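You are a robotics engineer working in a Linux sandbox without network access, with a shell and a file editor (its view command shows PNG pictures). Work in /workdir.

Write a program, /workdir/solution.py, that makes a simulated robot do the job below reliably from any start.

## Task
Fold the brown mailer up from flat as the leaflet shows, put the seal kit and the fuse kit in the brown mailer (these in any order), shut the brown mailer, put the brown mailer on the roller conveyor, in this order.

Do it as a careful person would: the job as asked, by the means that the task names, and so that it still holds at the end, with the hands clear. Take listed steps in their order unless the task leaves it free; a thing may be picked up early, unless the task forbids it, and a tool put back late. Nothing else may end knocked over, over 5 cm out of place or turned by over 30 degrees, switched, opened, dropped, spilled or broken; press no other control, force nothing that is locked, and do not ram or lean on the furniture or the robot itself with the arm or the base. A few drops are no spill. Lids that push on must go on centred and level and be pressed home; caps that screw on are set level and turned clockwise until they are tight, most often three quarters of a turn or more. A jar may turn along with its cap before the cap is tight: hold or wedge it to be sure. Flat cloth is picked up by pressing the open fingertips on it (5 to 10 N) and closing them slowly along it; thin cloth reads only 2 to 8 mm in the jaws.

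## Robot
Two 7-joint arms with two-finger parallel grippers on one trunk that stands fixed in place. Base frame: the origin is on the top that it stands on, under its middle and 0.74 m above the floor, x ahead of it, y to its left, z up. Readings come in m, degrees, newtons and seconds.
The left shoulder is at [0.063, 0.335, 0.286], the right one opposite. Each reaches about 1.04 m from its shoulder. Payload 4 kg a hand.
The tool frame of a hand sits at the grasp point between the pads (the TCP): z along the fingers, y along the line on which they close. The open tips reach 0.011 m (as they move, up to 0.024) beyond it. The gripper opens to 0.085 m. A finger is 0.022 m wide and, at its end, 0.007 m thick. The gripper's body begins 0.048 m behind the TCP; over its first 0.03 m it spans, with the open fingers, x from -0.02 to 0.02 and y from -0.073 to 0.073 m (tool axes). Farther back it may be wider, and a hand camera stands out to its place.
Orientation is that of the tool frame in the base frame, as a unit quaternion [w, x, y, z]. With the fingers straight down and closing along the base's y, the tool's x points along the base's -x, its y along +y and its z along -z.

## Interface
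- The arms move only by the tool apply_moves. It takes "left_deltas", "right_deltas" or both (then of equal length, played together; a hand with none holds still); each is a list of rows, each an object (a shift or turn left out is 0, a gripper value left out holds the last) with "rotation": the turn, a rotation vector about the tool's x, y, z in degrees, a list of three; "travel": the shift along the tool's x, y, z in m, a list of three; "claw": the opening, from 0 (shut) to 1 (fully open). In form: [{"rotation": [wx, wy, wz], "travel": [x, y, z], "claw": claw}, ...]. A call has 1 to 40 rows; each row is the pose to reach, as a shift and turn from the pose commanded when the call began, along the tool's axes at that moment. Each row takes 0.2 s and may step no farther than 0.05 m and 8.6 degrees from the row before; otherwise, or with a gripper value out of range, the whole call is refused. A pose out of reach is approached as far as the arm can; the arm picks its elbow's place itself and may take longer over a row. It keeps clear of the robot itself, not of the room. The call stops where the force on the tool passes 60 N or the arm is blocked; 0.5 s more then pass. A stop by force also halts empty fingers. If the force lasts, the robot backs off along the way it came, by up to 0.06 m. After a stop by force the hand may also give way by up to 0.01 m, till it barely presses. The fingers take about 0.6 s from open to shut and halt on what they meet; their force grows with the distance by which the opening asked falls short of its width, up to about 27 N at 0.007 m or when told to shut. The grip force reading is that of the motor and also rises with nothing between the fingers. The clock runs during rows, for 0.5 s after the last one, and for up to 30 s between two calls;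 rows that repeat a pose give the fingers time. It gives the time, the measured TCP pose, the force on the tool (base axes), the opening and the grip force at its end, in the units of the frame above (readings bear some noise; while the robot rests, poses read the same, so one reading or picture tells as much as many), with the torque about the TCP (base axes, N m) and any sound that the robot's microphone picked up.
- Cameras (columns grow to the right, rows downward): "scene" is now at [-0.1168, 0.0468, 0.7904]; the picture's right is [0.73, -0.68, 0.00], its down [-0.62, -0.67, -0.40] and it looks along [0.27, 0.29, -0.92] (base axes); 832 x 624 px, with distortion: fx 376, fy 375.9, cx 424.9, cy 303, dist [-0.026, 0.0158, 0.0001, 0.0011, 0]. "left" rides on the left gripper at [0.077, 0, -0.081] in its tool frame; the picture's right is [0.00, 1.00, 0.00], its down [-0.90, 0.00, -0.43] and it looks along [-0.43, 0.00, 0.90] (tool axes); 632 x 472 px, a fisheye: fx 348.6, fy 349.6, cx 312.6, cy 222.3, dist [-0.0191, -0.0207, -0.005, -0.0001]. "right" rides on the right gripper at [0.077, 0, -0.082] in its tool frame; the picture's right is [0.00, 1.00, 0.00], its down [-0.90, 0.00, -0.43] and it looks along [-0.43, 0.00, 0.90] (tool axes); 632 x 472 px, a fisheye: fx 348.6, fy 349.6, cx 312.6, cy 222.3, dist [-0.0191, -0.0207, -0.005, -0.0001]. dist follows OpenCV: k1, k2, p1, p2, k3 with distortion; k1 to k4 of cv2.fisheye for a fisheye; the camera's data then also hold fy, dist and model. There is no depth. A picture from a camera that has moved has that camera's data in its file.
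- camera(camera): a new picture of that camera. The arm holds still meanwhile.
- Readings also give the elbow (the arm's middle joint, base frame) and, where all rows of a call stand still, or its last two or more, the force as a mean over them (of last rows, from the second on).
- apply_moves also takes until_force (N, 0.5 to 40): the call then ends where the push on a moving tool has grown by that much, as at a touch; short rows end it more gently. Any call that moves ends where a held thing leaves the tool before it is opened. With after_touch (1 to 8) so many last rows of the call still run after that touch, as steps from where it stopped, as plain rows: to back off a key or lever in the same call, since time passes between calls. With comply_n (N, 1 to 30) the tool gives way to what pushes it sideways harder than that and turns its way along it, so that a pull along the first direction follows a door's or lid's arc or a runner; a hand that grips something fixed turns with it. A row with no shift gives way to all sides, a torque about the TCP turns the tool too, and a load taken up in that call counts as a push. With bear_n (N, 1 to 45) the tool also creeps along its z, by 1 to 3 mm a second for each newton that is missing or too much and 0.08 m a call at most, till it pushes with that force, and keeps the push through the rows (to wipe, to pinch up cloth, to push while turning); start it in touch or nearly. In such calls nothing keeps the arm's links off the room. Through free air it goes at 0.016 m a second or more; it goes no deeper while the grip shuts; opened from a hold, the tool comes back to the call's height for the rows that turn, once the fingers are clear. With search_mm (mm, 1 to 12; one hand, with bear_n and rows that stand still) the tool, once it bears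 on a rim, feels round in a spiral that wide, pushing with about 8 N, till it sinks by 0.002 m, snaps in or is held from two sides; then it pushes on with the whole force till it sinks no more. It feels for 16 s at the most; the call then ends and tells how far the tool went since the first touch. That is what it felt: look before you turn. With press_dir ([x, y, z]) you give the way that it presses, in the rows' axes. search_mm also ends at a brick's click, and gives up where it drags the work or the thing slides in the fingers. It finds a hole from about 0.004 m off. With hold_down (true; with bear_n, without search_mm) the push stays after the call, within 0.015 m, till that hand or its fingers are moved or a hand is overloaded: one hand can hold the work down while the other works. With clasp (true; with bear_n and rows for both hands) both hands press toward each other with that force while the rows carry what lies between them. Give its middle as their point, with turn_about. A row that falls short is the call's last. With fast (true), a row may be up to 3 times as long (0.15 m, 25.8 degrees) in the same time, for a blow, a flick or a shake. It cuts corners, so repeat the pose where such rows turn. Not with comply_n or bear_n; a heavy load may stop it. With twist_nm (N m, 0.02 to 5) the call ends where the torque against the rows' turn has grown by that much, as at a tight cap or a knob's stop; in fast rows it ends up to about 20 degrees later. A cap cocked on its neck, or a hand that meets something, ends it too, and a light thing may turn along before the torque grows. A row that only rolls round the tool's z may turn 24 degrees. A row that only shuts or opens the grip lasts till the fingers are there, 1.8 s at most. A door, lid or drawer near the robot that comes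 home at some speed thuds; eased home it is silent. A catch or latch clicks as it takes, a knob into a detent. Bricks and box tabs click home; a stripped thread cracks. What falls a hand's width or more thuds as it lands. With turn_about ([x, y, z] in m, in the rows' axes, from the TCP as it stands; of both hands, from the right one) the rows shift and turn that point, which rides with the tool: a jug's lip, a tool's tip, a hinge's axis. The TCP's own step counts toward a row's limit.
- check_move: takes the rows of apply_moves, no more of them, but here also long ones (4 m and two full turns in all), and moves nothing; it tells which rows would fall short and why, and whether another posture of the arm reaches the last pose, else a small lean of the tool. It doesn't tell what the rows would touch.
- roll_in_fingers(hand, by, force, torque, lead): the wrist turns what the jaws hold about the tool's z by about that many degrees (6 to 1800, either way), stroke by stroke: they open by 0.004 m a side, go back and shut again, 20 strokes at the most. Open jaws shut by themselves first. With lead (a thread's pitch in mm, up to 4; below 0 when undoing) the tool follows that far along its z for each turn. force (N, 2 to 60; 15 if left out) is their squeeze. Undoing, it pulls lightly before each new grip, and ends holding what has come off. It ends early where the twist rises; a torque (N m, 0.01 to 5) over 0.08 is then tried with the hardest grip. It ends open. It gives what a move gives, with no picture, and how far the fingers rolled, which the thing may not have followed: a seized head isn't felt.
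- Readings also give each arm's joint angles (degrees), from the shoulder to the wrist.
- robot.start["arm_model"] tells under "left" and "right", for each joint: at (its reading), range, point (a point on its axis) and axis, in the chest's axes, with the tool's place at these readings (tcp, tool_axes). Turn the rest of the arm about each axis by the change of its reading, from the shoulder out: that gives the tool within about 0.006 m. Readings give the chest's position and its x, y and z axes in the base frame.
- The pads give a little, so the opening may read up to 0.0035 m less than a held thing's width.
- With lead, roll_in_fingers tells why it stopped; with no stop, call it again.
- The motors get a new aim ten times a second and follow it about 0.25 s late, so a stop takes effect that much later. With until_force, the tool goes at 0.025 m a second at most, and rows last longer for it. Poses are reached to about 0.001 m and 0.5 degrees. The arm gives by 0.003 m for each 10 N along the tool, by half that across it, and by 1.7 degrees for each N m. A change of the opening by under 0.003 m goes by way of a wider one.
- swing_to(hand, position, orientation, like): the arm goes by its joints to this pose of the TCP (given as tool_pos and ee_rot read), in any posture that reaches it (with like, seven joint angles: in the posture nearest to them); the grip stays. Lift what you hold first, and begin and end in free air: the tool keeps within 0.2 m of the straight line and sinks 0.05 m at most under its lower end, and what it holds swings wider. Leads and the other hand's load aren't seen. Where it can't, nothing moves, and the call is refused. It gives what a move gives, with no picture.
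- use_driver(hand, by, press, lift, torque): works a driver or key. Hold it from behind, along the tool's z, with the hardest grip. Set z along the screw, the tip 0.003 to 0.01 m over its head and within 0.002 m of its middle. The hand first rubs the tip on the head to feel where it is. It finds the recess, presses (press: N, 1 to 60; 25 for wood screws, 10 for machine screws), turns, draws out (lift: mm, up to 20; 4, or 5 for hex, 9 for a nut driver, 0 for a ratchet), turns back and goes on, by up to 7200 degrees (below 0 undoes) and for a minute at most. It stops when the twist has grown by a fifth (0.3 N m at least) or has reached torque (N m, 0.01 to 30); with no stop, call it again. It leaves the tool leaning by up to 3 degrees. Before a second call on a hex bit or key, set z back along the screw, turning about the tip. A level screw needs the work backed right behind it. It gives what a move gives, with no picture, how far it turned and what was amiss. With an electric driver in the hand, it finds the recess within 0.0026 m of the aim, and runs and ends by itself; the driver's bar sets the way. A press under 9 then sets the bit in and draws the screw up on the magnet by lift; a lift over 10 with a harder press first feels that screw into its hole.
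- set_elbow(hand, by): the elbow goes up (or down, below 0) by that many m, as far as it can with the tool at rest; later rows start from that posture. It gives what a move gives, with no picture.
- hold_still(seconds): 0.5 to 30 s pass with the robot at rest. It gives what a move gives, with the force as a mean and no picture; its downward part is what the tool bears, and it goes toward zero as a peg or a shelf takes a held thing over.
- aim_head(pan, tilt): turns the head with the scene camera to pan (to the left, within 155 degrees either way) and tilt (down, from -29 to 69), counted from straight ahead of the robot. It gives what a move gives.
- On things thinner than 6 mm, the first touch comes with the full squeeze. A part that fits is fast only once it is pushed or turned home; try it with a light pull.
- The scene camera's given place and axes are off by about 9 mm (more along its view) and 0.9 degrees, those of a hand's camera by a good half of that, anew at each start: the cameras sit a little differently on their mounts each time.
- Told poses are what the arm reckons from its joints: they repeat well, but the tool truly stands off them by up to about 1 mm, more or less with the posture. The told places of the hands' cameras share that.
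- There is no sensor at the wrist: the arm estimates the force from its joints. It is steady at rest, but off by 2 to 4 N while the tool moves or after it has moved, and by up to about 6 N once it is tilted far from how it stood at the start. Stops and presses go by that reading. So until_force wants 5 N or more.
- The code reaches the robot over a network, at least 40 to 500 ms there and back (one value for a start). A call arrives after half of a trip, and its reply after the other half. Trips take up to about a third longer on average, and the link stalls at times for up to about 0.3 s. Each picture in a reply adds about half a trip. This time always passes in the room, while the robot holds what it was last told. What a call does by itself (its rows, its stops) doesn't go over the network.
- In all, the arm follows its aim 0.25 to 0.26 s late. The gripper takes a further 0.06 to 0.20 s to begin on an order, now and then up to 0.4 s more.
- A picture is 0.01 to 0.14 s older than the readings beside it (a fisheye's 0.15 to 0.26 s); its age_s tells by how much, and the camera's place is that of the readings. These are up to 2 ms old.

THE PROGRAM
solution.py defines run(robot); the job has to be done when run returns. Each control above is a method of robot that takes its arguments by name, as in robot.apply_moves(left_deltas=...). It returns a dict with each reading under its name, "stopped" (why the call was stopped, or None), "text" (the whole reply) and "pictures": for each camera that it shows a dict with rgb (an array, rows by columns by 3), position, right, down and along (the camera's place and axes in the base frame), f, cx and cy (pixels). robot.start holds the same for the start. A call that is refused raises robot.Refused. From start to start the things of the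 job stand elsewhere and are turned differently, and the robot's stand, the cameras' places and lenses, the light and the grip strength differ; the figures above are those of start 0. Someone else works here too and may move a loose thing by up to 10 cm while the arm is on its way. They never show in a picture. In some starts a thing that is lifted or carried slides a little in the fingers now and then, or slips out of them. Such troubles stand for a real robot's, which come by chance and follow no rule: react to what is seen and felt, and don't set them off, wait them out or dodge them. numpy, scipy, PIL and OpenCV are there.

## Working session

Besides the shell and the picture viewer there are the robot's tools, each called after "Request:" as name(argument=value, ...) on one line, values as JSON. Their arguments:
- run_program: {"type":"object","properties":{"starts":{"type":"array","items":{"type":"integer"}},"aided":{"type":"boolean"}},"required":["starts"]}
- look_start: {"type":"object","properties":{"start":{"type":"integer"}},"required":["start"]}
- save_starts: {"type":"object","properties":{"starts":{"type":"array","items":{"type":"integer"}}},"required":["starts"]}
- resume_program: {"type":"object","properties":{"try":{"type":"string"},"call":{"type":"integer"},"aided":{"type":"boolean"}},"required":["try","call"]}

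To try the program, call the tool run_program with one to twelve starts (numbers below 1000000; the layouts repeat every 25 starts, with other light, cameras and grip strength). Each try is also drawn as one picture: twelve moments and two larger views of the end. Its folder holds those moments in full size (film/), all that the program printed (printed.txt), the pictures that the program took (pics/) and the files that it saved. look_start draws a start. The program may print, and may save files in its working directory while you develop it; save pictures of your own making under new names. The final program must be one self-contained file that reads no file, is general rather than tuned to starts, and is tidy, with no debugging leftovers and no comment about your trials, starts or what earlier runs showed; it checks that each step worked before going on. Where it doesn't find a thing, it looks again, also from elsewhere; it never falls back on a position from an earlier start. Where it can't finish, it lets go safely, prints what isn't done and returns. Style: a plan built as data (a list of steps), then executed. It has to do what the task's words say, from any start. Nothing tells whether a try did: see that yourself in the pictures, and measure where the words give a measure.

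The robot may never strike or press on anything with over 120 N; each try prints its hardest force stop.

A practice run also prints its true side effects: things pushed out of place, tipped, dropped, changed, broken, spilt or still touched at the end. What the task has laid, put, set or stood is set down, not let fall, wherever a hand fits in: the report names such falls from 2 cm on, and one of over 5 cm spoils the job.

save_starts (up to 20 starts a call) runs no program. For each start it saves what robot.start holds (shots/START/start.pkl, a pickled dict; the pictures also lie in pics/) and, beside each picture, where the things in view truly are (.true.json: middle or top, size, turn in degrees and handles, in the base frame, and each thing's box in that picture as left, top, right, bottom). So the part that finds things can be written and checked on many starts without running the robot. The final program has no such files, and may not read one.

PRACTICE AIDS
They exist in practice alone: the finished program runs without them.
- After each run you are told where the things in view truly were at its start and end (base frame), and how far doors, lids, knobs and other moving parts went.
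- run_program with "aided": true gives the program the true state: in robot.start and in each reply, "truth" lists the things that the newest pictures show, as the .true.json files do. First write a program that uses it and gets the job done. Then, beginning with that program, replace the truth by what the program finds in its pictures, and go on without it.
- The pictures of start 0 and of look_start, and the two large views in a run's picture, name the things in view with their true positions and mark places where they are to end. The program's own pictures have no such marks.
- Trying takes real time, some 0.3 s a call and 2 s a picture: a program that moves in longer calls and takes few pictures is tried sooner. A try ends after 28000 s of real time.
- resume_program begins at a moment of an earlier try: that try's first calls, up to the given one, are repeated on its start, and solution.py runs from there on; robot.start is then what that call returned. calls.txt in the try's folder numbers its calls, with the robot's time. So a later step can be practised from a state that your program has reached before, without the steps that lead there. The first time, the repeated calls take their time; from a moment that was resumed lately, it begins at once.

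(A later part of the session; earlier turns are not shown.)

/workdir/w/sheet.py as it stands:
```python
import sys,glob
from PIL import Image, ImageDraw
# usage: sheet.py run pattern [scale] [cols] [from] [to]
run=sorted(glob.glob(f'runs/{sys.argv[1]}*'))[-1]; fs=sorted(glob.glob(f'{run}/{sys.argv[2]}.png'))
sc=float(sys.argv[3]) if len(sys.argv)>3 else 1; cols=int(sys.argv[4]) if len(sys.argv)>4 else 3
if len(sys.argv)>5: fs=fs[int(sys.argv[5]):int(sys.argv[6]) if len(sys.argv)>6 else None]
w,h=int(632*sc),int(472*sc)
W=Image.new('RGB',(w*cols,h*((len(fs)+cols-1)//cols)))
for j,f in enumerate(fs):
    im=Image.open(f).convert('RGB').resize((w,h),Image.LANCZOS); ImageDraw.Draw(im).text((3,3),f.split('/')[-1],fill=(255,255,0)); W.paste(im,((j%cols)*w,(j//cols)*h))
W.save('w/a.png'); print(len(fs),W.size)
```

Request:
run_program(starts=[22,21,12], aided=true)

```text
start 22: the program ran to its end; ended at 988 s after 399 calls; force stops 0; side effects: none; picture: runs/032_start22/film.png
truly, at the start (base frame, m): brown mailer middle [0.217, 0.152, 0.002], turned 112.0 degrees; seal kit middle [0.292, -0.174, 0.009], turned -92.0 degrees; brown mailer inside top [0.214, 0.15, 0.003], turned 112.0 degrees; fuse kit middle [0.153, -0.103, 0.009], turned -75.0 degrees; roller conveyor top [0.135, 0.575, 0.05], turned 90.0 degrees; brown mailer left front ear middle [0.334, 0.081, 0.002], turned to -0.0 degrees (shut 90.0, open 0.0); brown mailer left wall top middle [0.273, 0.012, 0.002], turned to 0.0 degrees (shut 90.0, open 0.0); brown mailer left inner wall middle [0.285, -0.018, 0.002], turned to 0.0 degrees (shut 90.0, open 0.0); brown mailer left outer wall middle [0.261, 0.042, 0.002], turned to -0.0 degrees (shut 90.0, open 0.0); brown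 mailer front wall middle [0.295, 0.183, 0.002], turned to 0.0 degrees (shut 90.0, open 0.0); first dispatch roller middle [0.337, 0.575, 0.038], turned to 0.0 degrees (shut 0.0, open 360.0); second dispatch roller middle [0.306, 0.575, 0.038], turned to 0.0 degrees (shut 0.0, open 360.0); third dispatch roller middle [0.275, 0.575, 0.038], turned to 0.0 degrees (shut 0.0, open 360.0); brown mailer left back ear middle [0.181, 0.02, 0.002], turned to 0.0 degrees (shut 90.0, open 0.0); fourth dispatch roller middle [0.244, 0.575, 0.038], turned to 0.0 degrees (shut 0.0, open 360.0); fifth dispatch roller middle [0.213, 0.575, 0.038], turned to 0.0 degrees (shut 0.0, open 360.0)
truly, at the end (base frame, m): brown mailer middle [0.201, -0.005, 0.002], turned -89.0 degrees; seal kit middle [0.165, -0.262, 0.009], turned 0.0 degrees; brown mailer inside top [0.205, -0.005, 0.003], turned -89.0 degrees; fuse kit middle [0.176, -0.346, 0.009], turned 0.0 degrees; first dispatch roller middle [0.337, 0.575, 0.038], turned to 0.0 degrees (shut 0.0, open 360.0); second dispatch roller middle [0.306, 0.575, 0.038], turned to 0.0 degrees (shut 0.0, open 360.0); third dispatch roller middle [0.275, 0.575, 0.038], turned to 0.0 degrees (shut 0.0, open 360.0); fourth dispatch roller middle [0.244, 0.575, 0.038], turned to 0.0 degrees (shut 0.0, open 360.0); fifth dispatch roller middle [0.213, 0.575, 0.038], turned to 0.0 degrees (shut 0.0, open 360.0); sixth dispatch roller middle [0.182, 0.575, 0.038], turned to 0.0 degrees (shut 0.0, open 360.0); seventh dispatch roller middle [0.151, 0.575, 0.038], turned to 0.0 degrees (shut 0.0, open 360.0); eighth dispatch roller middle [0.12, 0.575, 0.038], turned to 0.0 degrees (shut 0.0, open 360.0); ninth dispatch roller middle [0.089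, 0.575, 0.038], turned to 0.0 degrees (shut 0.0, open 360.0); tenth dispatch roller middle [0.058, 0.575, 0.038], turned to 0.0 degrees (shut 0.0, open 360.0); brown mailer right lid wing middle [0.275, -0.082, 0.115], turned to 87.8 degrees (shut 90.0, open 0.0)
truly, parts that move: brown mailer left front ear turns from 90 (shut) to 0 (open) degrees: -0 at the start, -77.3 to 151.3 on the way, 89.5 at the end; brown mailer left wall top turns from 90 (shut) to 0 (open) degrees: 0 at the start, 0 to 96.6 on the way, 94 at the end; brown mailer left inner wall turns from 90 (shut) to 0 (open) degrees: 0 at the start, 0 to 109.5 on the way, 85.3 at the end; brown mailer left outer wall turns from 90 (shut) to 0 (open) degrees: -0 at the start, -0 to 89.9 on the way, 89.5 at the end; brown mailer front wall turns from 90 (shut) to 0 (open) degrees: 0 at the start, 0 to 153.3 on the way, 88.9 at the end; first dispatch roller turns from 0 (shut) to 360 (open) degrees: 0 at the start, 0 to 0 on the way, 0 at the end; second dispatch roller turns from 0 (shut) to 360 (open) degrees: 0 at the start, 0 to 0 on the way, 0 at the end; third dispatch roller turns from 0 (shut) to 360 (open) degrees: 0 at the start, 0 to 0 on the way, 0 at the end
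2] w=0.0304 | [0.204, 0.002, 0.002] -87.0 lid=-40 Rw=135 click, click
wing shut t=811 |r e=[ 0  0 -1] F=[ 0 -2 -6] w=0.0129 | [0.204, 0.002, 0.002] -87.0 lid=-31 Rw=164 click, click
wing free t=831 |r e=[-1 -1  0] F=[-1 -2 -2] w=0.08 | [0.204, 0.001, 0.002] -87.0 lid=-36 Rw=99 click, click
S t=854 | [0.204, 0.001, 0.002] -87.0 click, click
wing 0 t=890 |l e=[ 1 -1  0] F=[-1  1  2] w=0.0059 | [0.206, 0.0, 0.002] -85.0 Lw=3 Lwallt=94 lid=-30 Rw=97 click, click
wing 30 t=892 |l e=[2 0 0] F=[1 3 0] w=0.0285 | [0.206, 0.0, 0.002] -85.0 Lw=15 lid=-20 click, click
wing 60 t=894 |l e=[1 0 1] F=[2 3 2] w=0.0523 | [0.206, 0.0, 0.002] -85.0 Lw=52 lid=-20 Rw=96 click, click
wing 90 t=895 |l e=[ 1 -1  0] F=[ 1  4 -1] w=0.0605 | [0.206, 0.0, 0.002] -85.0 Lw=92 lid=-21 click, click
wing 115 t=896 |l e=[0 0 1] F=[1 3 1] w=0.0605 | [0.206, 0.0, 0.002] -85.0 Lw=117 lid=-27 click, click
wing 135 t=898 |l e=[1 0 0] F=[1 2 0] w=0.0308 | [0.206, 0.0, 0.002] -85.0 Lw=142 lid=-39 click, click
wing shut t=901 |l e=[ 1 -1  1] F=[2 2 2] w=0.0129 | [0.206, 0.0, 0.002] -85.0 Lw=164 lid=-32 click, click
lid up t=919 |l e=[1 0 1] F=[1 1 1] w=0.0074 | [0.204, -0.001, 0.002] -84.0 tilt 1 Lw=172 lid=-20 Rw=88 click, click
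tuck 0 t=933 |r e=[0 0 1] F=[ 2 -1 -1] w=0.0055 |l e=[0 0 1] F=[-3  1  2] w=0.0074 | [0.203, 0.001, 0.003] -86.0 tilt 1 lid=-18 tuck=8 click, click
tuck 30 t=934 |r e=[2 1 1] F=[ 6 -1  1] w=0.0296 |l e=[-1 -1  1] F=[-4  0  3] w=0.0082 | [0.203, 0.0, 0.003] -87.0 tilt 1 lid=-16 tuck=20 click, click
tuck 60 t=936 |r e=[1 0 3] F=[ 4 -2  3] w=0.0542 |l e=[ 0 -1  0] F=[-4  0  1] w=0.0074 | [0.202, 0.003, 0.002] -87.0 lid=-17 tuck=42 click, click
tuck 90 t=938 |r e=[0 1 2] F=[2 1 4] w=0.064 |l e=[ 0 -1  0] F=[-2  1  0] w=0.0074 | [0.202, 0.003, 0.002] -88.0 tuck=60 click, click
tuck 115 t=939 |r e=[-1  2  3] F=[-2  0  6] w=0.0655 |l e=[1 0 0] F=[-1  1 -1] w=0.0074 | [0.202, 0.003, 0.002] -87.0 lid=-18 tuck=73 click, click
tuck 135 t=941 |r e=[-1  2  3] F=[-2 -1  6] w=0.041 |l e=[ 0  0 -1] F=[ 0  2 -3] w=0.0074 | [0.201, 0.002, 0.002] -86.0 lid=-20 tuck=90 click, click
tuck shut t=943 |r e=[-2  1  3] F=[-3  1  7] w=0.0402 |l e=[1 0 0] F=[ 2  2 -3] w=0.0074 | [0.2, 0.002, 0.003] -86.0 tilt 1 tuck=91 click, click
tuck free t=962 |r e=[0 0 0] F=[-2  1  0] w=0.0753 | [0.203, 0.003, 0.002] -87.0 lid=-18 tuck=58 click, click
wing free t=979 |l e=[1 0 0] F=[-1  1  3] w=0.0803 | [0.201, -0.005, 0.002] -89.0 Lw=104 lid=-35 click, click
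S t=988 | [0.201, -0.005, 0.002] -89.0 click, click

start 21: the program crashed; ended at 73 s after 29 calls; force stops 0; side effects: fuse kit is still touched; picture: runs/032_start21/film.png
truly, at the start (base frame, m): brown mailer middle [0.232, 0.156, 0.002], turned 60.0 degrees; seal kit middle [0.171, -0.124, 0.009], turned 174.0 degrees; brown mailer inside top [0.229, 0.158, 0.003], turned 60.0 degrees; fuse kit middle [0.259, -0.268, 0.009], turned -109.0 degrees; roller conveyor top [0.135, 0.575, 0.05], turned 90.0 degrees; first dispatch roller middle [0.337, 0.575, 0.038], turned to 0.0 degrees (shut 0.0, open 360.0); brown mailer left front ear middle [0.248, 0.02, 0.002], turned to -0.0 degrees (shut 90.0, open 0.0); brown mailer front wall middle [0.304, 0.113, 0.002], turned to 0.0 degrees (shut 90.0, open 0.0); second dispatch roller middle [0.306, 0.575, 0.038], turned to 0.0 degrees (shut 0.0, open 360.0); third dispatch roller middle [0.275, 0.575, 0.038], turned to 0.0 degrees (shut 0.0, open 360.0); fourth dispatch roller middle [0.244, 0.575, 0.038], turned to 0.0 degrees (shut 0.0, open 360.0); brown mailer right front ear middle [0.358, 0.208, 0.002], turned to -0.0 degrees (shut 90.0, open 0.0); brown mailer left outer wall middle [0.173, 0.054, 0.002], turned to -0.0 degrees (shut 90.0, open 0.0); brown mailer right inner wall middle [0.325, 0.314, 0.002], turned to 0.0 degrees (shut 90.0, open 0.0); brown mailer left wall top middle [0.156, 0.025, 0.002], turned to 0.0 degrees (shut 90.0, open 0.0); fifth dispatch roller middle [0.213, 0.575, 0.038], turned to 0.0 degrees (shut 0.0, open 360.0)
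truly, at the end (base frame, m): brown mailer middle [0.232, 0.156, 0.002], turned 60.0 degrees; seal kit middle [0.163, -0.262, 0.009], turned 0.0 degrees; brown mailer inside top [0.229, 0.158, 0.003], turned 60.0 degrees; fuse kit middle [0.236, -0.201, 0.302], turned -109.0 degrees; roller conveyor top [0.135, 0.575, 0.05], turned 90.0 degrees; brown mailer left inner wall middle [0.14, -0.002, 0.002], turned to 0.0 degrees (shut 90.0, open 0.0); brown mailer left front ear middle [0.248, 0.02, 0.002], turned to -0.0 degrees (shut 90.0, open 0.0); brown mailer left wall top middle [0.156, 0.025, 0.002], turned to 0.0 degrees (shut 90.0, open 0.0); brown mailer left outer wall middle [0.173, 0.054, 0.002], turned to -0.0 degrees (shut 90.0, open 0.0)
truly, parts that move: first dispatch roller turns from 0 (shut) to 360 (open) degrees: 0 at the start, 0 to 0 on the way, 0 at the end; brown mailer left front ear turns from 90 (shut) to 0 (open) degrees: -0 at the start, -0 to -0 on the way, -0 at the end; brown mailer front wall turns from 90 (shut) to 0 (open) degrees: 0 at the start, 0 to 0 on the way, 0 at the end; second dispatch roller turns from 0 (shut) to 360 (open) degrees: 0 at the start, 0 to 0 on the way, 0 at the end; third dispatch roller turns from 0 (shut) to 360 (open) degrees: 0 at the start, 0 to 0 on the way, 0 at the end; fourth dispatch roller turns from 0 (shut) to 360 (open) degrees: 0 at the start, 0 to 0 on the way, 0 at the end; brown mailer right front ear turns from 90 (shut) to 0 (open) degrees: -0 at the start, -0 to -0 on the way, -0 at the end; brown mailer left outer wall turns from 90 (shut) to 0 (open) degrees: -0 at the start, -0 to -0 on the way, -0 at the end
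grip (Grip(hand='left', camera=1, lean=0, shift=0), Frame(x=0.165, y=-0.262, yaw=0)) 0.025
put: above 0.0012 [ 0.8 -0.5  2. ]
grip (Grip(hand='left', camera=1, lean=15, shift=0), Frame(x=0.175, y=-0.345, yaw=0)) 0.022
Traceback (most recent call last):
  File "solution.py", line 301, in travel
    stopped = self.note(self.robot.swing_to(hand=hand, position=end.p.tolist(), orientation=[w, x, y, z], like=like.tolist()))
                        ~~~~~~~~~~~~~~~~~~~^^^^^^^^^^^^^^^^^^^^^^^^^^^^^^^^^^^^^^^^^^^^^^^^^^^^^^^^^^^^^^^^^^^^^^^^^^^^^^^^^^
Refused: it found no way there; nothing moved

During handling of the above exception, another exception occurred:

Traceback (most recent call last):
  File "solution.py", line 838, in run
    s_park(arms,m,look)
    ~~~~~~^^^^^^^^^^^^^
  File "solution.py", line 826, in s_park
    for (n,w),spot in zip(KITS.items(),PARK[m]): s_kit(arms,find(n),w,[Frame(*spot,y) for y in (0,180,20,200)],0,False)
                                                 ~~~~~^^^^^^^^^^^^^^^^^^^^^^^^^^^^^^^^^^^^^^^^^^^^^^^^^^^^^^^^^^^^^^^^^
  File "solution.py", line 821, in s_kit
    arms.travel(grip.hand,grip.pose(kit,0.1,width+0.02)); take_kit(arms,grip,kit,width); put_kit(arms,grip,target,base,width); return target,grip.hand
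                                                                                         ~~~~~~~^^^^^^^^^^^^^^^^^^^^^^^^^^^^^
  File "solution.py", line 693, in put_kit
    arms.travel(hand, down.shifted(0.1 * UP))
    ~~~~~~~~~~~^^^^^^^^^^^^^^^^^^^^^^^^^^^^^^
  File "solution.py", line 303, in travel
    raise Trouble(f"the {hand} arm found no way: {refusal}")
<run_path>.Trouble: the left arm found no way: it found no way there; nothing moved

start 12: the program ran to its end; ended at 1160 s after 418 calls; force stops 0; side effects: none; picture: runs/032_start12/film.png
truly, at the start (base frame, m): brown mailer middle [0.085, 0.165, 0.002], turned 122.0 degrees; seal kit middle [0.143, -0.224, 0.009], turned 117.0 degrees; brown mailer inside top [0.082, 0.163, 0.003], turned 122.0 degrees; fuse kit middle [0.191, -0.096, 0.009], turned 31.0 degrees; roller conveyor top [0.035, 0.575, 0.05], turned 90.0 degrees; first dispatch roller middle [0.237, 0.575, 0.038], turned to 0.0 degrees (shut 0.0, open 360.0); second dispatch roller middle [0.206, 0.575, 0.038], turned to 0.0 degrees (shut 0.0, open 360.0); third dispatch roller middle [0.175, 0.575, 0.038], turned to 0.0 degrees (shut 0.0, open 360.0); brown mailer left front ear middle [0.212, 0.116, 0.002], turned to -0.0 degrees (shut 90.0, open 0.0); brown mailer left inner wall middle [0.182, 0.009, 0.002], turned to 0.0 degrees (shut 90.0, open 0.0); brown mailer left wall top middle [0.165, 0.036, 0.002], turned to 0.0 degrees (shut 90.0, open 0.0); fourth dispatch roller middle [0.144, 0.575, 0.038], turned to 0.0 degrees (shut 0.0, open 360.0); brown mailer left outer wall middle [0.147, 0.064, 0.002], turned to -0.0 degrees (shut 90.0, open 0.0); fifth dispatch roller middle [0.113, 0.575, 0.038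], turned to 0.0 degrees (shut 0.0, open 360.0); brown mailer front wall middle [0.156, 0.209, 0.002], turned to 0.0 degrees (shut 90.0, open 0.0); sixth dispatch roller middle [0.082, 0.575, 0.038], turned to 0.0 degrees (shut 0.0, open 360.0)
truly, at the end (base frame, m): brown mailer middle [0.203, -0.011, 0.002], turned -88.0 degrees; seal kit middle [0.168, -0.262, 0.009], turned 0.0 degrees; brown mailer inside top [0.207, -0.01, 0.003], turned -88.0 degrees; fuse kit middle [0.176, -0.346, 0.009], turned 0.0 degrees; roller conveyor top [0.035, 0.575, 0.05], turned 90.0 degrees; first dispatch roller middle [0.237, 0.575, 0.038], turned to 0.0 degrees (shut 0.0, open 360.0); second dispatch roller middle [0.206, 0.575, 0.038], turned to 0.0 degrees (shut 0.0, open 360.0); third dispatch roller middle [0.175, 0.575, 0.038], turned to 0.0 degrees (shut 0.0, open 360.0); fourth dispatch roller middle [0.144, 0.575, 0.038], turned to 0.0 degrees (shut 0.0, open 360.0); fifth dispatch roller middle [0.113, 0.575, 0.038], turned to 0.0 degrees (shut 0.0, open 360.0); sixth dispatch roller middle [0.082, 0.575, 0.038], turned to 0.0 degrees (shut 0.0, open 360.0); seventh dispatch roller middle [0.051, 0.575, 0.038], turned to 0.0 degrees (shut 0.0, open 360.0); brown mailer right lid wing middle [0.274, -0.083, 0.116], turned to 96.3 degrees (shut 90.0, open 0.0)
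truly, parts that move: first dispatch roller turns from 0 (shut) to 360 (open) degrees: 0 at the start, 0 to 0 on the way, 0 at the end; second dispatch roller turns from 0 (shut) to 360 (open) degrees: 0 at the start, 0 to 0 on the way, 0 at the end; third dispatch roller turns from 0 (shut) to 360 (open) degrees: 0 at the start, 0 to 0 on the way, 0 at the end; brown mailer left front ear turns from 90 (shut) to 0 (open) degrees: -0 at the start, -81.2 to 149.5 on the way, 89.5 at the end; brown mailer left inner wall turns from 90 (shut) to 0 (open) degrees: 0 at the start, 0 to 109.9 on the way, 86.2 at the end; brown mailer left wall top turns from 90 (shut) to 0 (open) degrees: 0 at the start, 0 to 98.7 on the way, 93.1 at the end; fourth dispatch roller turns from 0 (shut) to 360 (open) degrees: 0 at the start, 0 to 0 on the way, 0 at the end; brown mailer left outer wall turns from 90 (shut) to 0 (open) degrees: -0 at the start, -0 to 90 on the way, 89.5 at the end

wing shut t=962 |r e=[1 0 0] F=[2 0 1] w=0.0136 | [0.203, 0.002, 0.002] -87.0 lid=-29 Rw=163 click, click
wing free t=982 |r e=[0 1 1] F=[0 1 1] w=0.0802 | [0.203, 0.001, 0.002] -87.0 lid=-33 Rw=99 click, click
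S t=1008 | [0.203, 0.001, 0.002] -87.0 click, click
wing 0 t=1048 |l e=[1 2 1] F=[1 9 4] w=0.0061 | [0.211, -0.003, 0.002] -89.0 B=89 LBe=-67 Lw=28 RBe=-67 Rw=97 click, click
wing 30 t=1050 |l e=[0 0 0] F=[ 1  3 -1] w=0.0289 | [0.211, -0.003, 0.002] -89.0 Lw=36 click, click
wing 60 t=1052 |l e=[0 0 0] F=[ 2  3 -1] w=0.0524 | [0.211, -0.003, 0.002] -89.0 Lw=58 lid=-22 click, click
wing 90 t=1054 |l e=[0 0 0] F=[ 1  2 -1] w=0.0598 | [0.211, -0.003, 0.002] -89.0 Lw=82 lid=-24 click, click
wing 115 t=1056 |l e=[0 0 0] F=[0 2 0] w=0.0598 | [0.211, -0.003, 0.002] -89.0 Lw=102 lid=-25 click, click
wing 135 t=1059 |l e=[1 0 0] F=[0 2 0] w=0.0303 | [0.211, -0.003, 0.002] -89.0 Lw=134 lid=-32 click, click
wing shut t=1062 |l e=[ 1  0 -1] F=[2 2 0] w=0.0136 | [0.211, -0.003, 0.002] -89.0 Lw=164 lid=-22 click, click
lid up t=1083 |l e=[0 0 0] F=[0 0 1] w=0.0065 | [0.207, -0.007, 0.005] -85.0 tilt 2 Lw=172 lid=-21 click, click
tuck 0 t=1099 |r e=[ 1 -1  0] F=[ 2 -1 -1] w=0.0054 |l e=[ 0 -1  1] F=[-2  0  1] w=0.0065 | [0.207, -0.008, 0.004] -86.0 tilt 3 lid=-22 tuck=6 click, click
tuck 30 t=1101 |r e=[ 2 -1  1] F=[ 4 -2  1] w=0.0289 |l e=[-2 -1  0] F=[-3  2 -1] w=0.0065 | [0.207, -0.008, 0.004] -86.0 tilt 2 lid=-20 tuck=17 click, click
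tuck 60 t=1103 |r e=[ 2 -1  3] F=[ 3 -1  4] w=0.0544 |l e=[-1  0 -1] F=[-2  2 -3] w=0.0065 | [0.207, -0.007, 0.003] -86.0 tilt 2 lid=-19 tuck=35 click, click
tuck 90 t=1106 |r e=[ 1 -1  3] F=[2 0 4] w=0.0649 |l e=[-1  0 -1] F=[-4  0 -3] w=0.0065 | [0.206, -0.007, 0.003] -86.0 tilt 1 tuck=49 click, click
tuck 115 t=1108 |r e=[1 0 4] F=[ 2 -1  5] w=0.066 |l e=[ 0 -1 -1] F=[-2  1 -3] w=0.0065 | [0.206, -0.006, 0.004] -85.0 tilt 2 tuck=64 click, click
tuck 135 t=1110 |r e=[-2  0  4] F=[-4 -2  7] w=0.0493 |l e=[ 2  0 -1] F=[ 3  2 -6] w=0.0065 | [0.205, -0.006, 0.004] -85.0 tilt 2 lid=-22 tuck=83 click, click
tuck shut t=1112 |r e=[-3  0  4] F=[-6 -1  9] w=0.0493 |l e=[ 3  0 -1] F=[ 5  2 -7] w=0.0065 | [0.205, -0.006, 0.005] -84.0 tilt 2 tuck=83 click, click
tuck free t=1132 |r e=[ 0 -1  0] F=[-2  0  0] w=0.0755 | [0.204, -0.004, 0.005] -87.0 tilt 2 lid=-20 tuck=55 click, click
wing free t=1150 |l e=[0 0 0] F=[1 0 1] w=0.0802 | [0.203, -0.011, 0.002] -88.0 Lw=104 lid=-34 click, click
S t=1159 | [0.203, -0.011, 0.002] -88.0 click, click
```

```bash
cd /workdir; head -32 runs/032_start22/printed.txt | sed 's/ click, click//; s/, 0.002\]/]/' | cut -c1-170; echo; head -32 runs/032_start12/printed.txt | sed 's/ click, click//; s/, 0.002\]/]/; s/|[lr] e=\[[^]]*\]//' | cut -c1-150
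```

```text
grip (Grip(hand='left', camera=1, lean=0, shift=0), Frame(x=0.165, y=-0.262, yaw=0)) 0.025
put: above 0.0004 [ 4.1 -0.4  3.1]
grip (Grip(hand='left', camera=1, lean=15, shift=0), Frame(x=0.175, y=-0.345, yaw=0)) 0.022
put: above 0.0001 [ 2.3 -0.9  0.8]
drag Frame(x=0.217, y=0.152, yaw=112.0)
front t=150 |l e=[0 1 0] F=[0 1 1] w=0.0464 | [0.217, 0.152] 112.0 F=92 LFe=-29 RFe=-29 
slid t=204 | [0.202, -0.009] -40.0 
back t=287 |l e=[0 0 0] F=[1 1 0] w=0.0 | [0.202, -0.01] -40.0 B=90 F=88 LBe=-41 LFe=-37 lid=-40 RBe=-41 
S t=306 | [0.202, -0.009] -40.0 tuck=1 
ears t=370 |r e=[0 0 0] F=[-2 -1 -3] w=0.0 | [0.202, -0.01] -40.0 B=85 F=86 RFe=86 Rw=-1 
S t=398 | [0.202, -0.01] -40.0 
slid t=427 | [0.189, 0.0] -134.0 
ears t=493 |l e=[-1  0  1] F=[1 1 0] w=0.0 | [0.189, 0.0] -134.0 B=84 LFe=86 lid=-41 
up t=524 |l e=[0 0 0] F=[1 0 2] w=0.0468 | [0.189, 0.0] -134.0 B=82 Li=1 Lo=44 Lwallt=48 
roll t=549 |l e=[ 0  1 -2] F=[ 0  2 -4] w=0.0097 | [0.189, 0.001] -133.0 B=81 LBe=-53 LFe=90 Li=109 Lo=90 Lwallt=71 RBe=-39 
  ! 554 heard
stroke t=554 |l e=[1 0 2] F=[1 2 8] w=0.0097 | [0.189, 0.001] -133.0 B=82 Li=100 Lwallt=80
rim t=561 |l e=[0 0 7] F=[-1  2 18] w=0.0 | [0.189, 0.001] -133.0 LBe=-54 Li=86 Lwallt=95
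S t=587 | [0.189, 0.001] -133.0
slid t=616 | [0.192, 0.0] -46.0
up t=676 |r e=[ 0 -1  0] F=[0 1 0] w=0.0468 | [0.192, 0.0] -46.0 B=83 F=89 LBe=-58 Ri=1 Rwallt=48
roll t=702 |r e=[ 0 -1 -1] F=[ 2 -2 -3] w=0.0094 | [0.192, -0.001] -46.0 RBe=-60 RFe=90 Ri=110 Ro=90 Rwallt=70
  ! 707 heard
stroke t=707 |r e=[1 0 2] F=[ 1 -3  5] w=0.0094 | [0.192, -0.001] -46.0 Ri=97 Rwallt=83
rim t=714 |r e=[-1  2  6] F=[-6  2 15] w=0.0 | [0.192, -0.001] -46.0 Ri=91 Rwallt=90
S t=738 | [0.192, -0.001] -46.0
slid t=764 | [0.2, 0.0] -90.0
wing 0 t=800 |r e=[ 4 -5  1] F=[  5 -17   4] w=0.0059 | [0.204, 0.003] -87.0 B=87 LBe=-65 lid=-43 RBe=-65 Ri=90 Rw=16
wing 30 t=802 |r e=[0 0 0] F=[ 0 -4 -3] w=0.0281 | [0.204, 0.003] -87.0 lid=-35 Rw=36
wing 60 t=804 |r e=[0 0 0] F=[ 0 -5 -2] w=0.0519 | [0.204, 0.003] -87.0 lid=-26 Rw=54
wing 90 t=805 |r e=[0 0 0] F=[ 0 -4 -1] w=0.0601 | [0.204, 0.003] -87.0 lid=-26 Rw=80
wing 115 t=806 |r e=[0 0 0] F=[ 1 -4 -2] w=0.0601 | [0.204, 0.003] -87.0 lid=-29 Rw=104

grip (Grip(hand='left', camera=1, lean=0, shift=0), Frame(x=0.165, y=-0.262, yaw=0)) 0.021
put: above 0.0008 [-1.  -0.2  2.6]
grip (Grip(hand='left', camera=1, lean=15, shift=0), Frame(x=0.175, y=-0.345, yaw=0)) 0.022
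put: above 0.0003 [-0.4  0.2  0.7]
drag Frame(x=0.085, y=0.165, yaw=122.0)
drag Frame(x=0.165, y=0.153, yaw=120.0)
drag Frame(x=0.225, y=0.14, yaw=117.0)
front t=231  F=[-1  0  1] w=0.0459 | [0.225, 0.141] 117.0 F=92 LFe=-29 RFe=-29 
slid t=291 | [0.204, -0.007] -39.0 
back t=380  F=[-1  1  0] w=0.0 | [0.204, -0.007] -39.0 B=90 F=88 LBe=-40 LFe=-39 lid=-41 RBe=-40 
S t=402 | [0.204, -0.007] -39.0 tuck=1 
ears t=471  F=[0 0 0] w=0.0 | [0.204, -0.007] -39.0 B=85 F=86 RFe=85 
S t=501 | [0.205, -0.008] -39.0 
slid t=534 | [0.191, 0.0] -134.0 
ears t=603  F=[0 1 1] w=0.0 | [0.191, 0.0] -134.0 B=81 LFe=85 RBe=-40 
up t=638  F=[-1  0  1] w=0.0462 | [0.191, 0.0] -134.0 Li=1 Lo=46 Lwallt=49 
roll t=666  F=[ 0 -1 -3] w=0.0092 | [0.191, 0.0] -134.0 LBe=-56 LFe=90 Li=110 Lo=90 Lwallt=70 
  ! 672 heard
stroke t=672  F=[0 0 1] w=0.0092 | [0.191, 0.0] -134.0 LBe=-55 Li=100 Lwallt=81
rim t=680  F=[-3  2 20] w=0.0 | [0.191, 0.0] -134.0 LBe=-54 Li=86 Lwallt=95
S t=708 | [0.191, 0.0] -134.0
slid t=744 | [0.189, 0.001] -46.0
up t=809  F=[-1 -2  0] w=0.0469 | [0.189, 0.0] -46.0 B=82 F=89 Lwallt=94 Ri=1 Rwallt=49
roll t=836  F=[ 4 -4 -1] w=0.0092 | [0.188, 0.0] -46.0 LBe=-55 RFe=90 Ri=110 Ro=90 Rwallt=70
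  ! 842 heard
stroke t=842  F=[ 4 -4  6] w=0.0095 | [0.188, 0.0] -46.0 Ri=98 Rwallt=83
rim t=850  F=[-4 -1 14] w=0.0 | [0.188, 0.0] -46.0 Ri=95 Rwallt=86
S t=878 | [0.188, 0.0] -45.0
slid t=908 | [0.2, 0.0] -90.0
wing 0 t=948  F=[ 3 -7  3] w=0.0061 | [0.203, 0.003] -87.0 B=86 LBe=-63 lid=-46 RBe=-63 Ri=94 Rw=29
wing 30 t=950  F=[ 2  0 -3] w=0.0286 | [0.203, 0.002] -87.0 lid=-22 Rw=27
wing 60 t=953  F=[ 1 -1  0] w=0.0524 | [0.203, 0.002] -87.0 lid=-17 Rw=48
```

View /workdir/runs/032_start22/film.png

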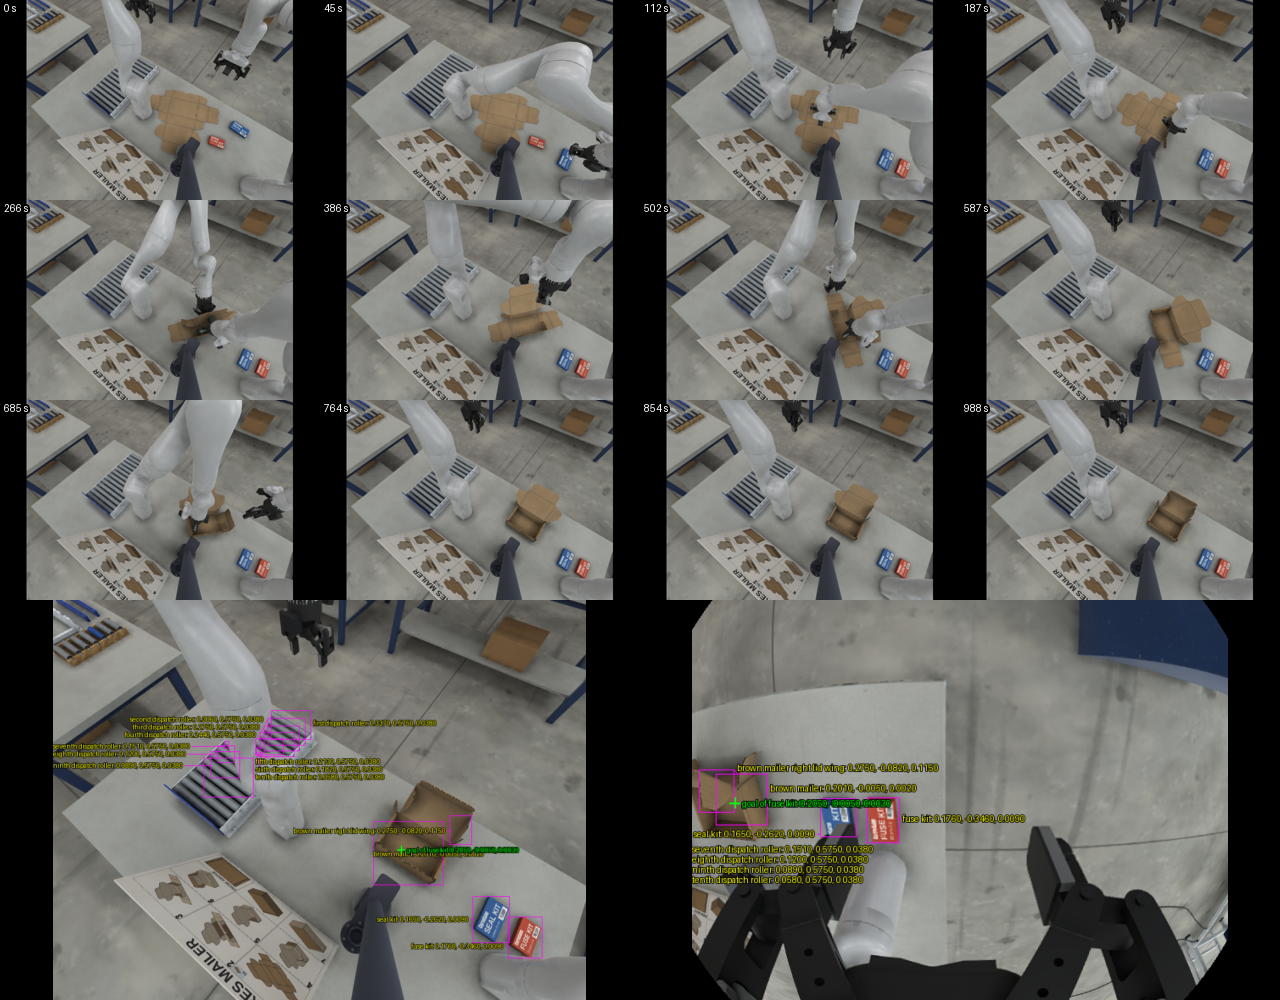

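```bash
cd /workdir; ls runs/032_start22/pics/*.png | tail -22 | xargs -n1 basename | tr '\n' ' '; python3 w/sheet.py 032_start22 'pics/*right' 0.62 4 -8; grep -n "camera" runs/032_start22/calls.txt | sed -n 1,14p | tr '\n' ';'
```

```text
362_right.png 366_right.png 376_scene.png 377_scene.png 390_left.png 392_left.png 394_left.png 396_left.png 398_left.png 400_left.png 403_left.png 411_left.png 417_right.png 419_right.png 421_right.png 423_right.png 425_right.png 427_right.png 429_right.png 434_right.png 441_left.png 445_scene.png 8 (1564, 584)
1:1 0.1 s camera;2:2 0.2 s camera;20:20 44.6 s camera;38:38 86.4 s camera;59:59 149.9 s camera;68:68 167.1 s camera;81:81 204.1 s camera;82:82 204.2 s camera;105:105 287.3 s camera;114:114 306.2 s camera;115:115 306.4 s camera;133:133 370.6 s camera;142:142 398.0 s camera;143:143 398.1 s camera;
```

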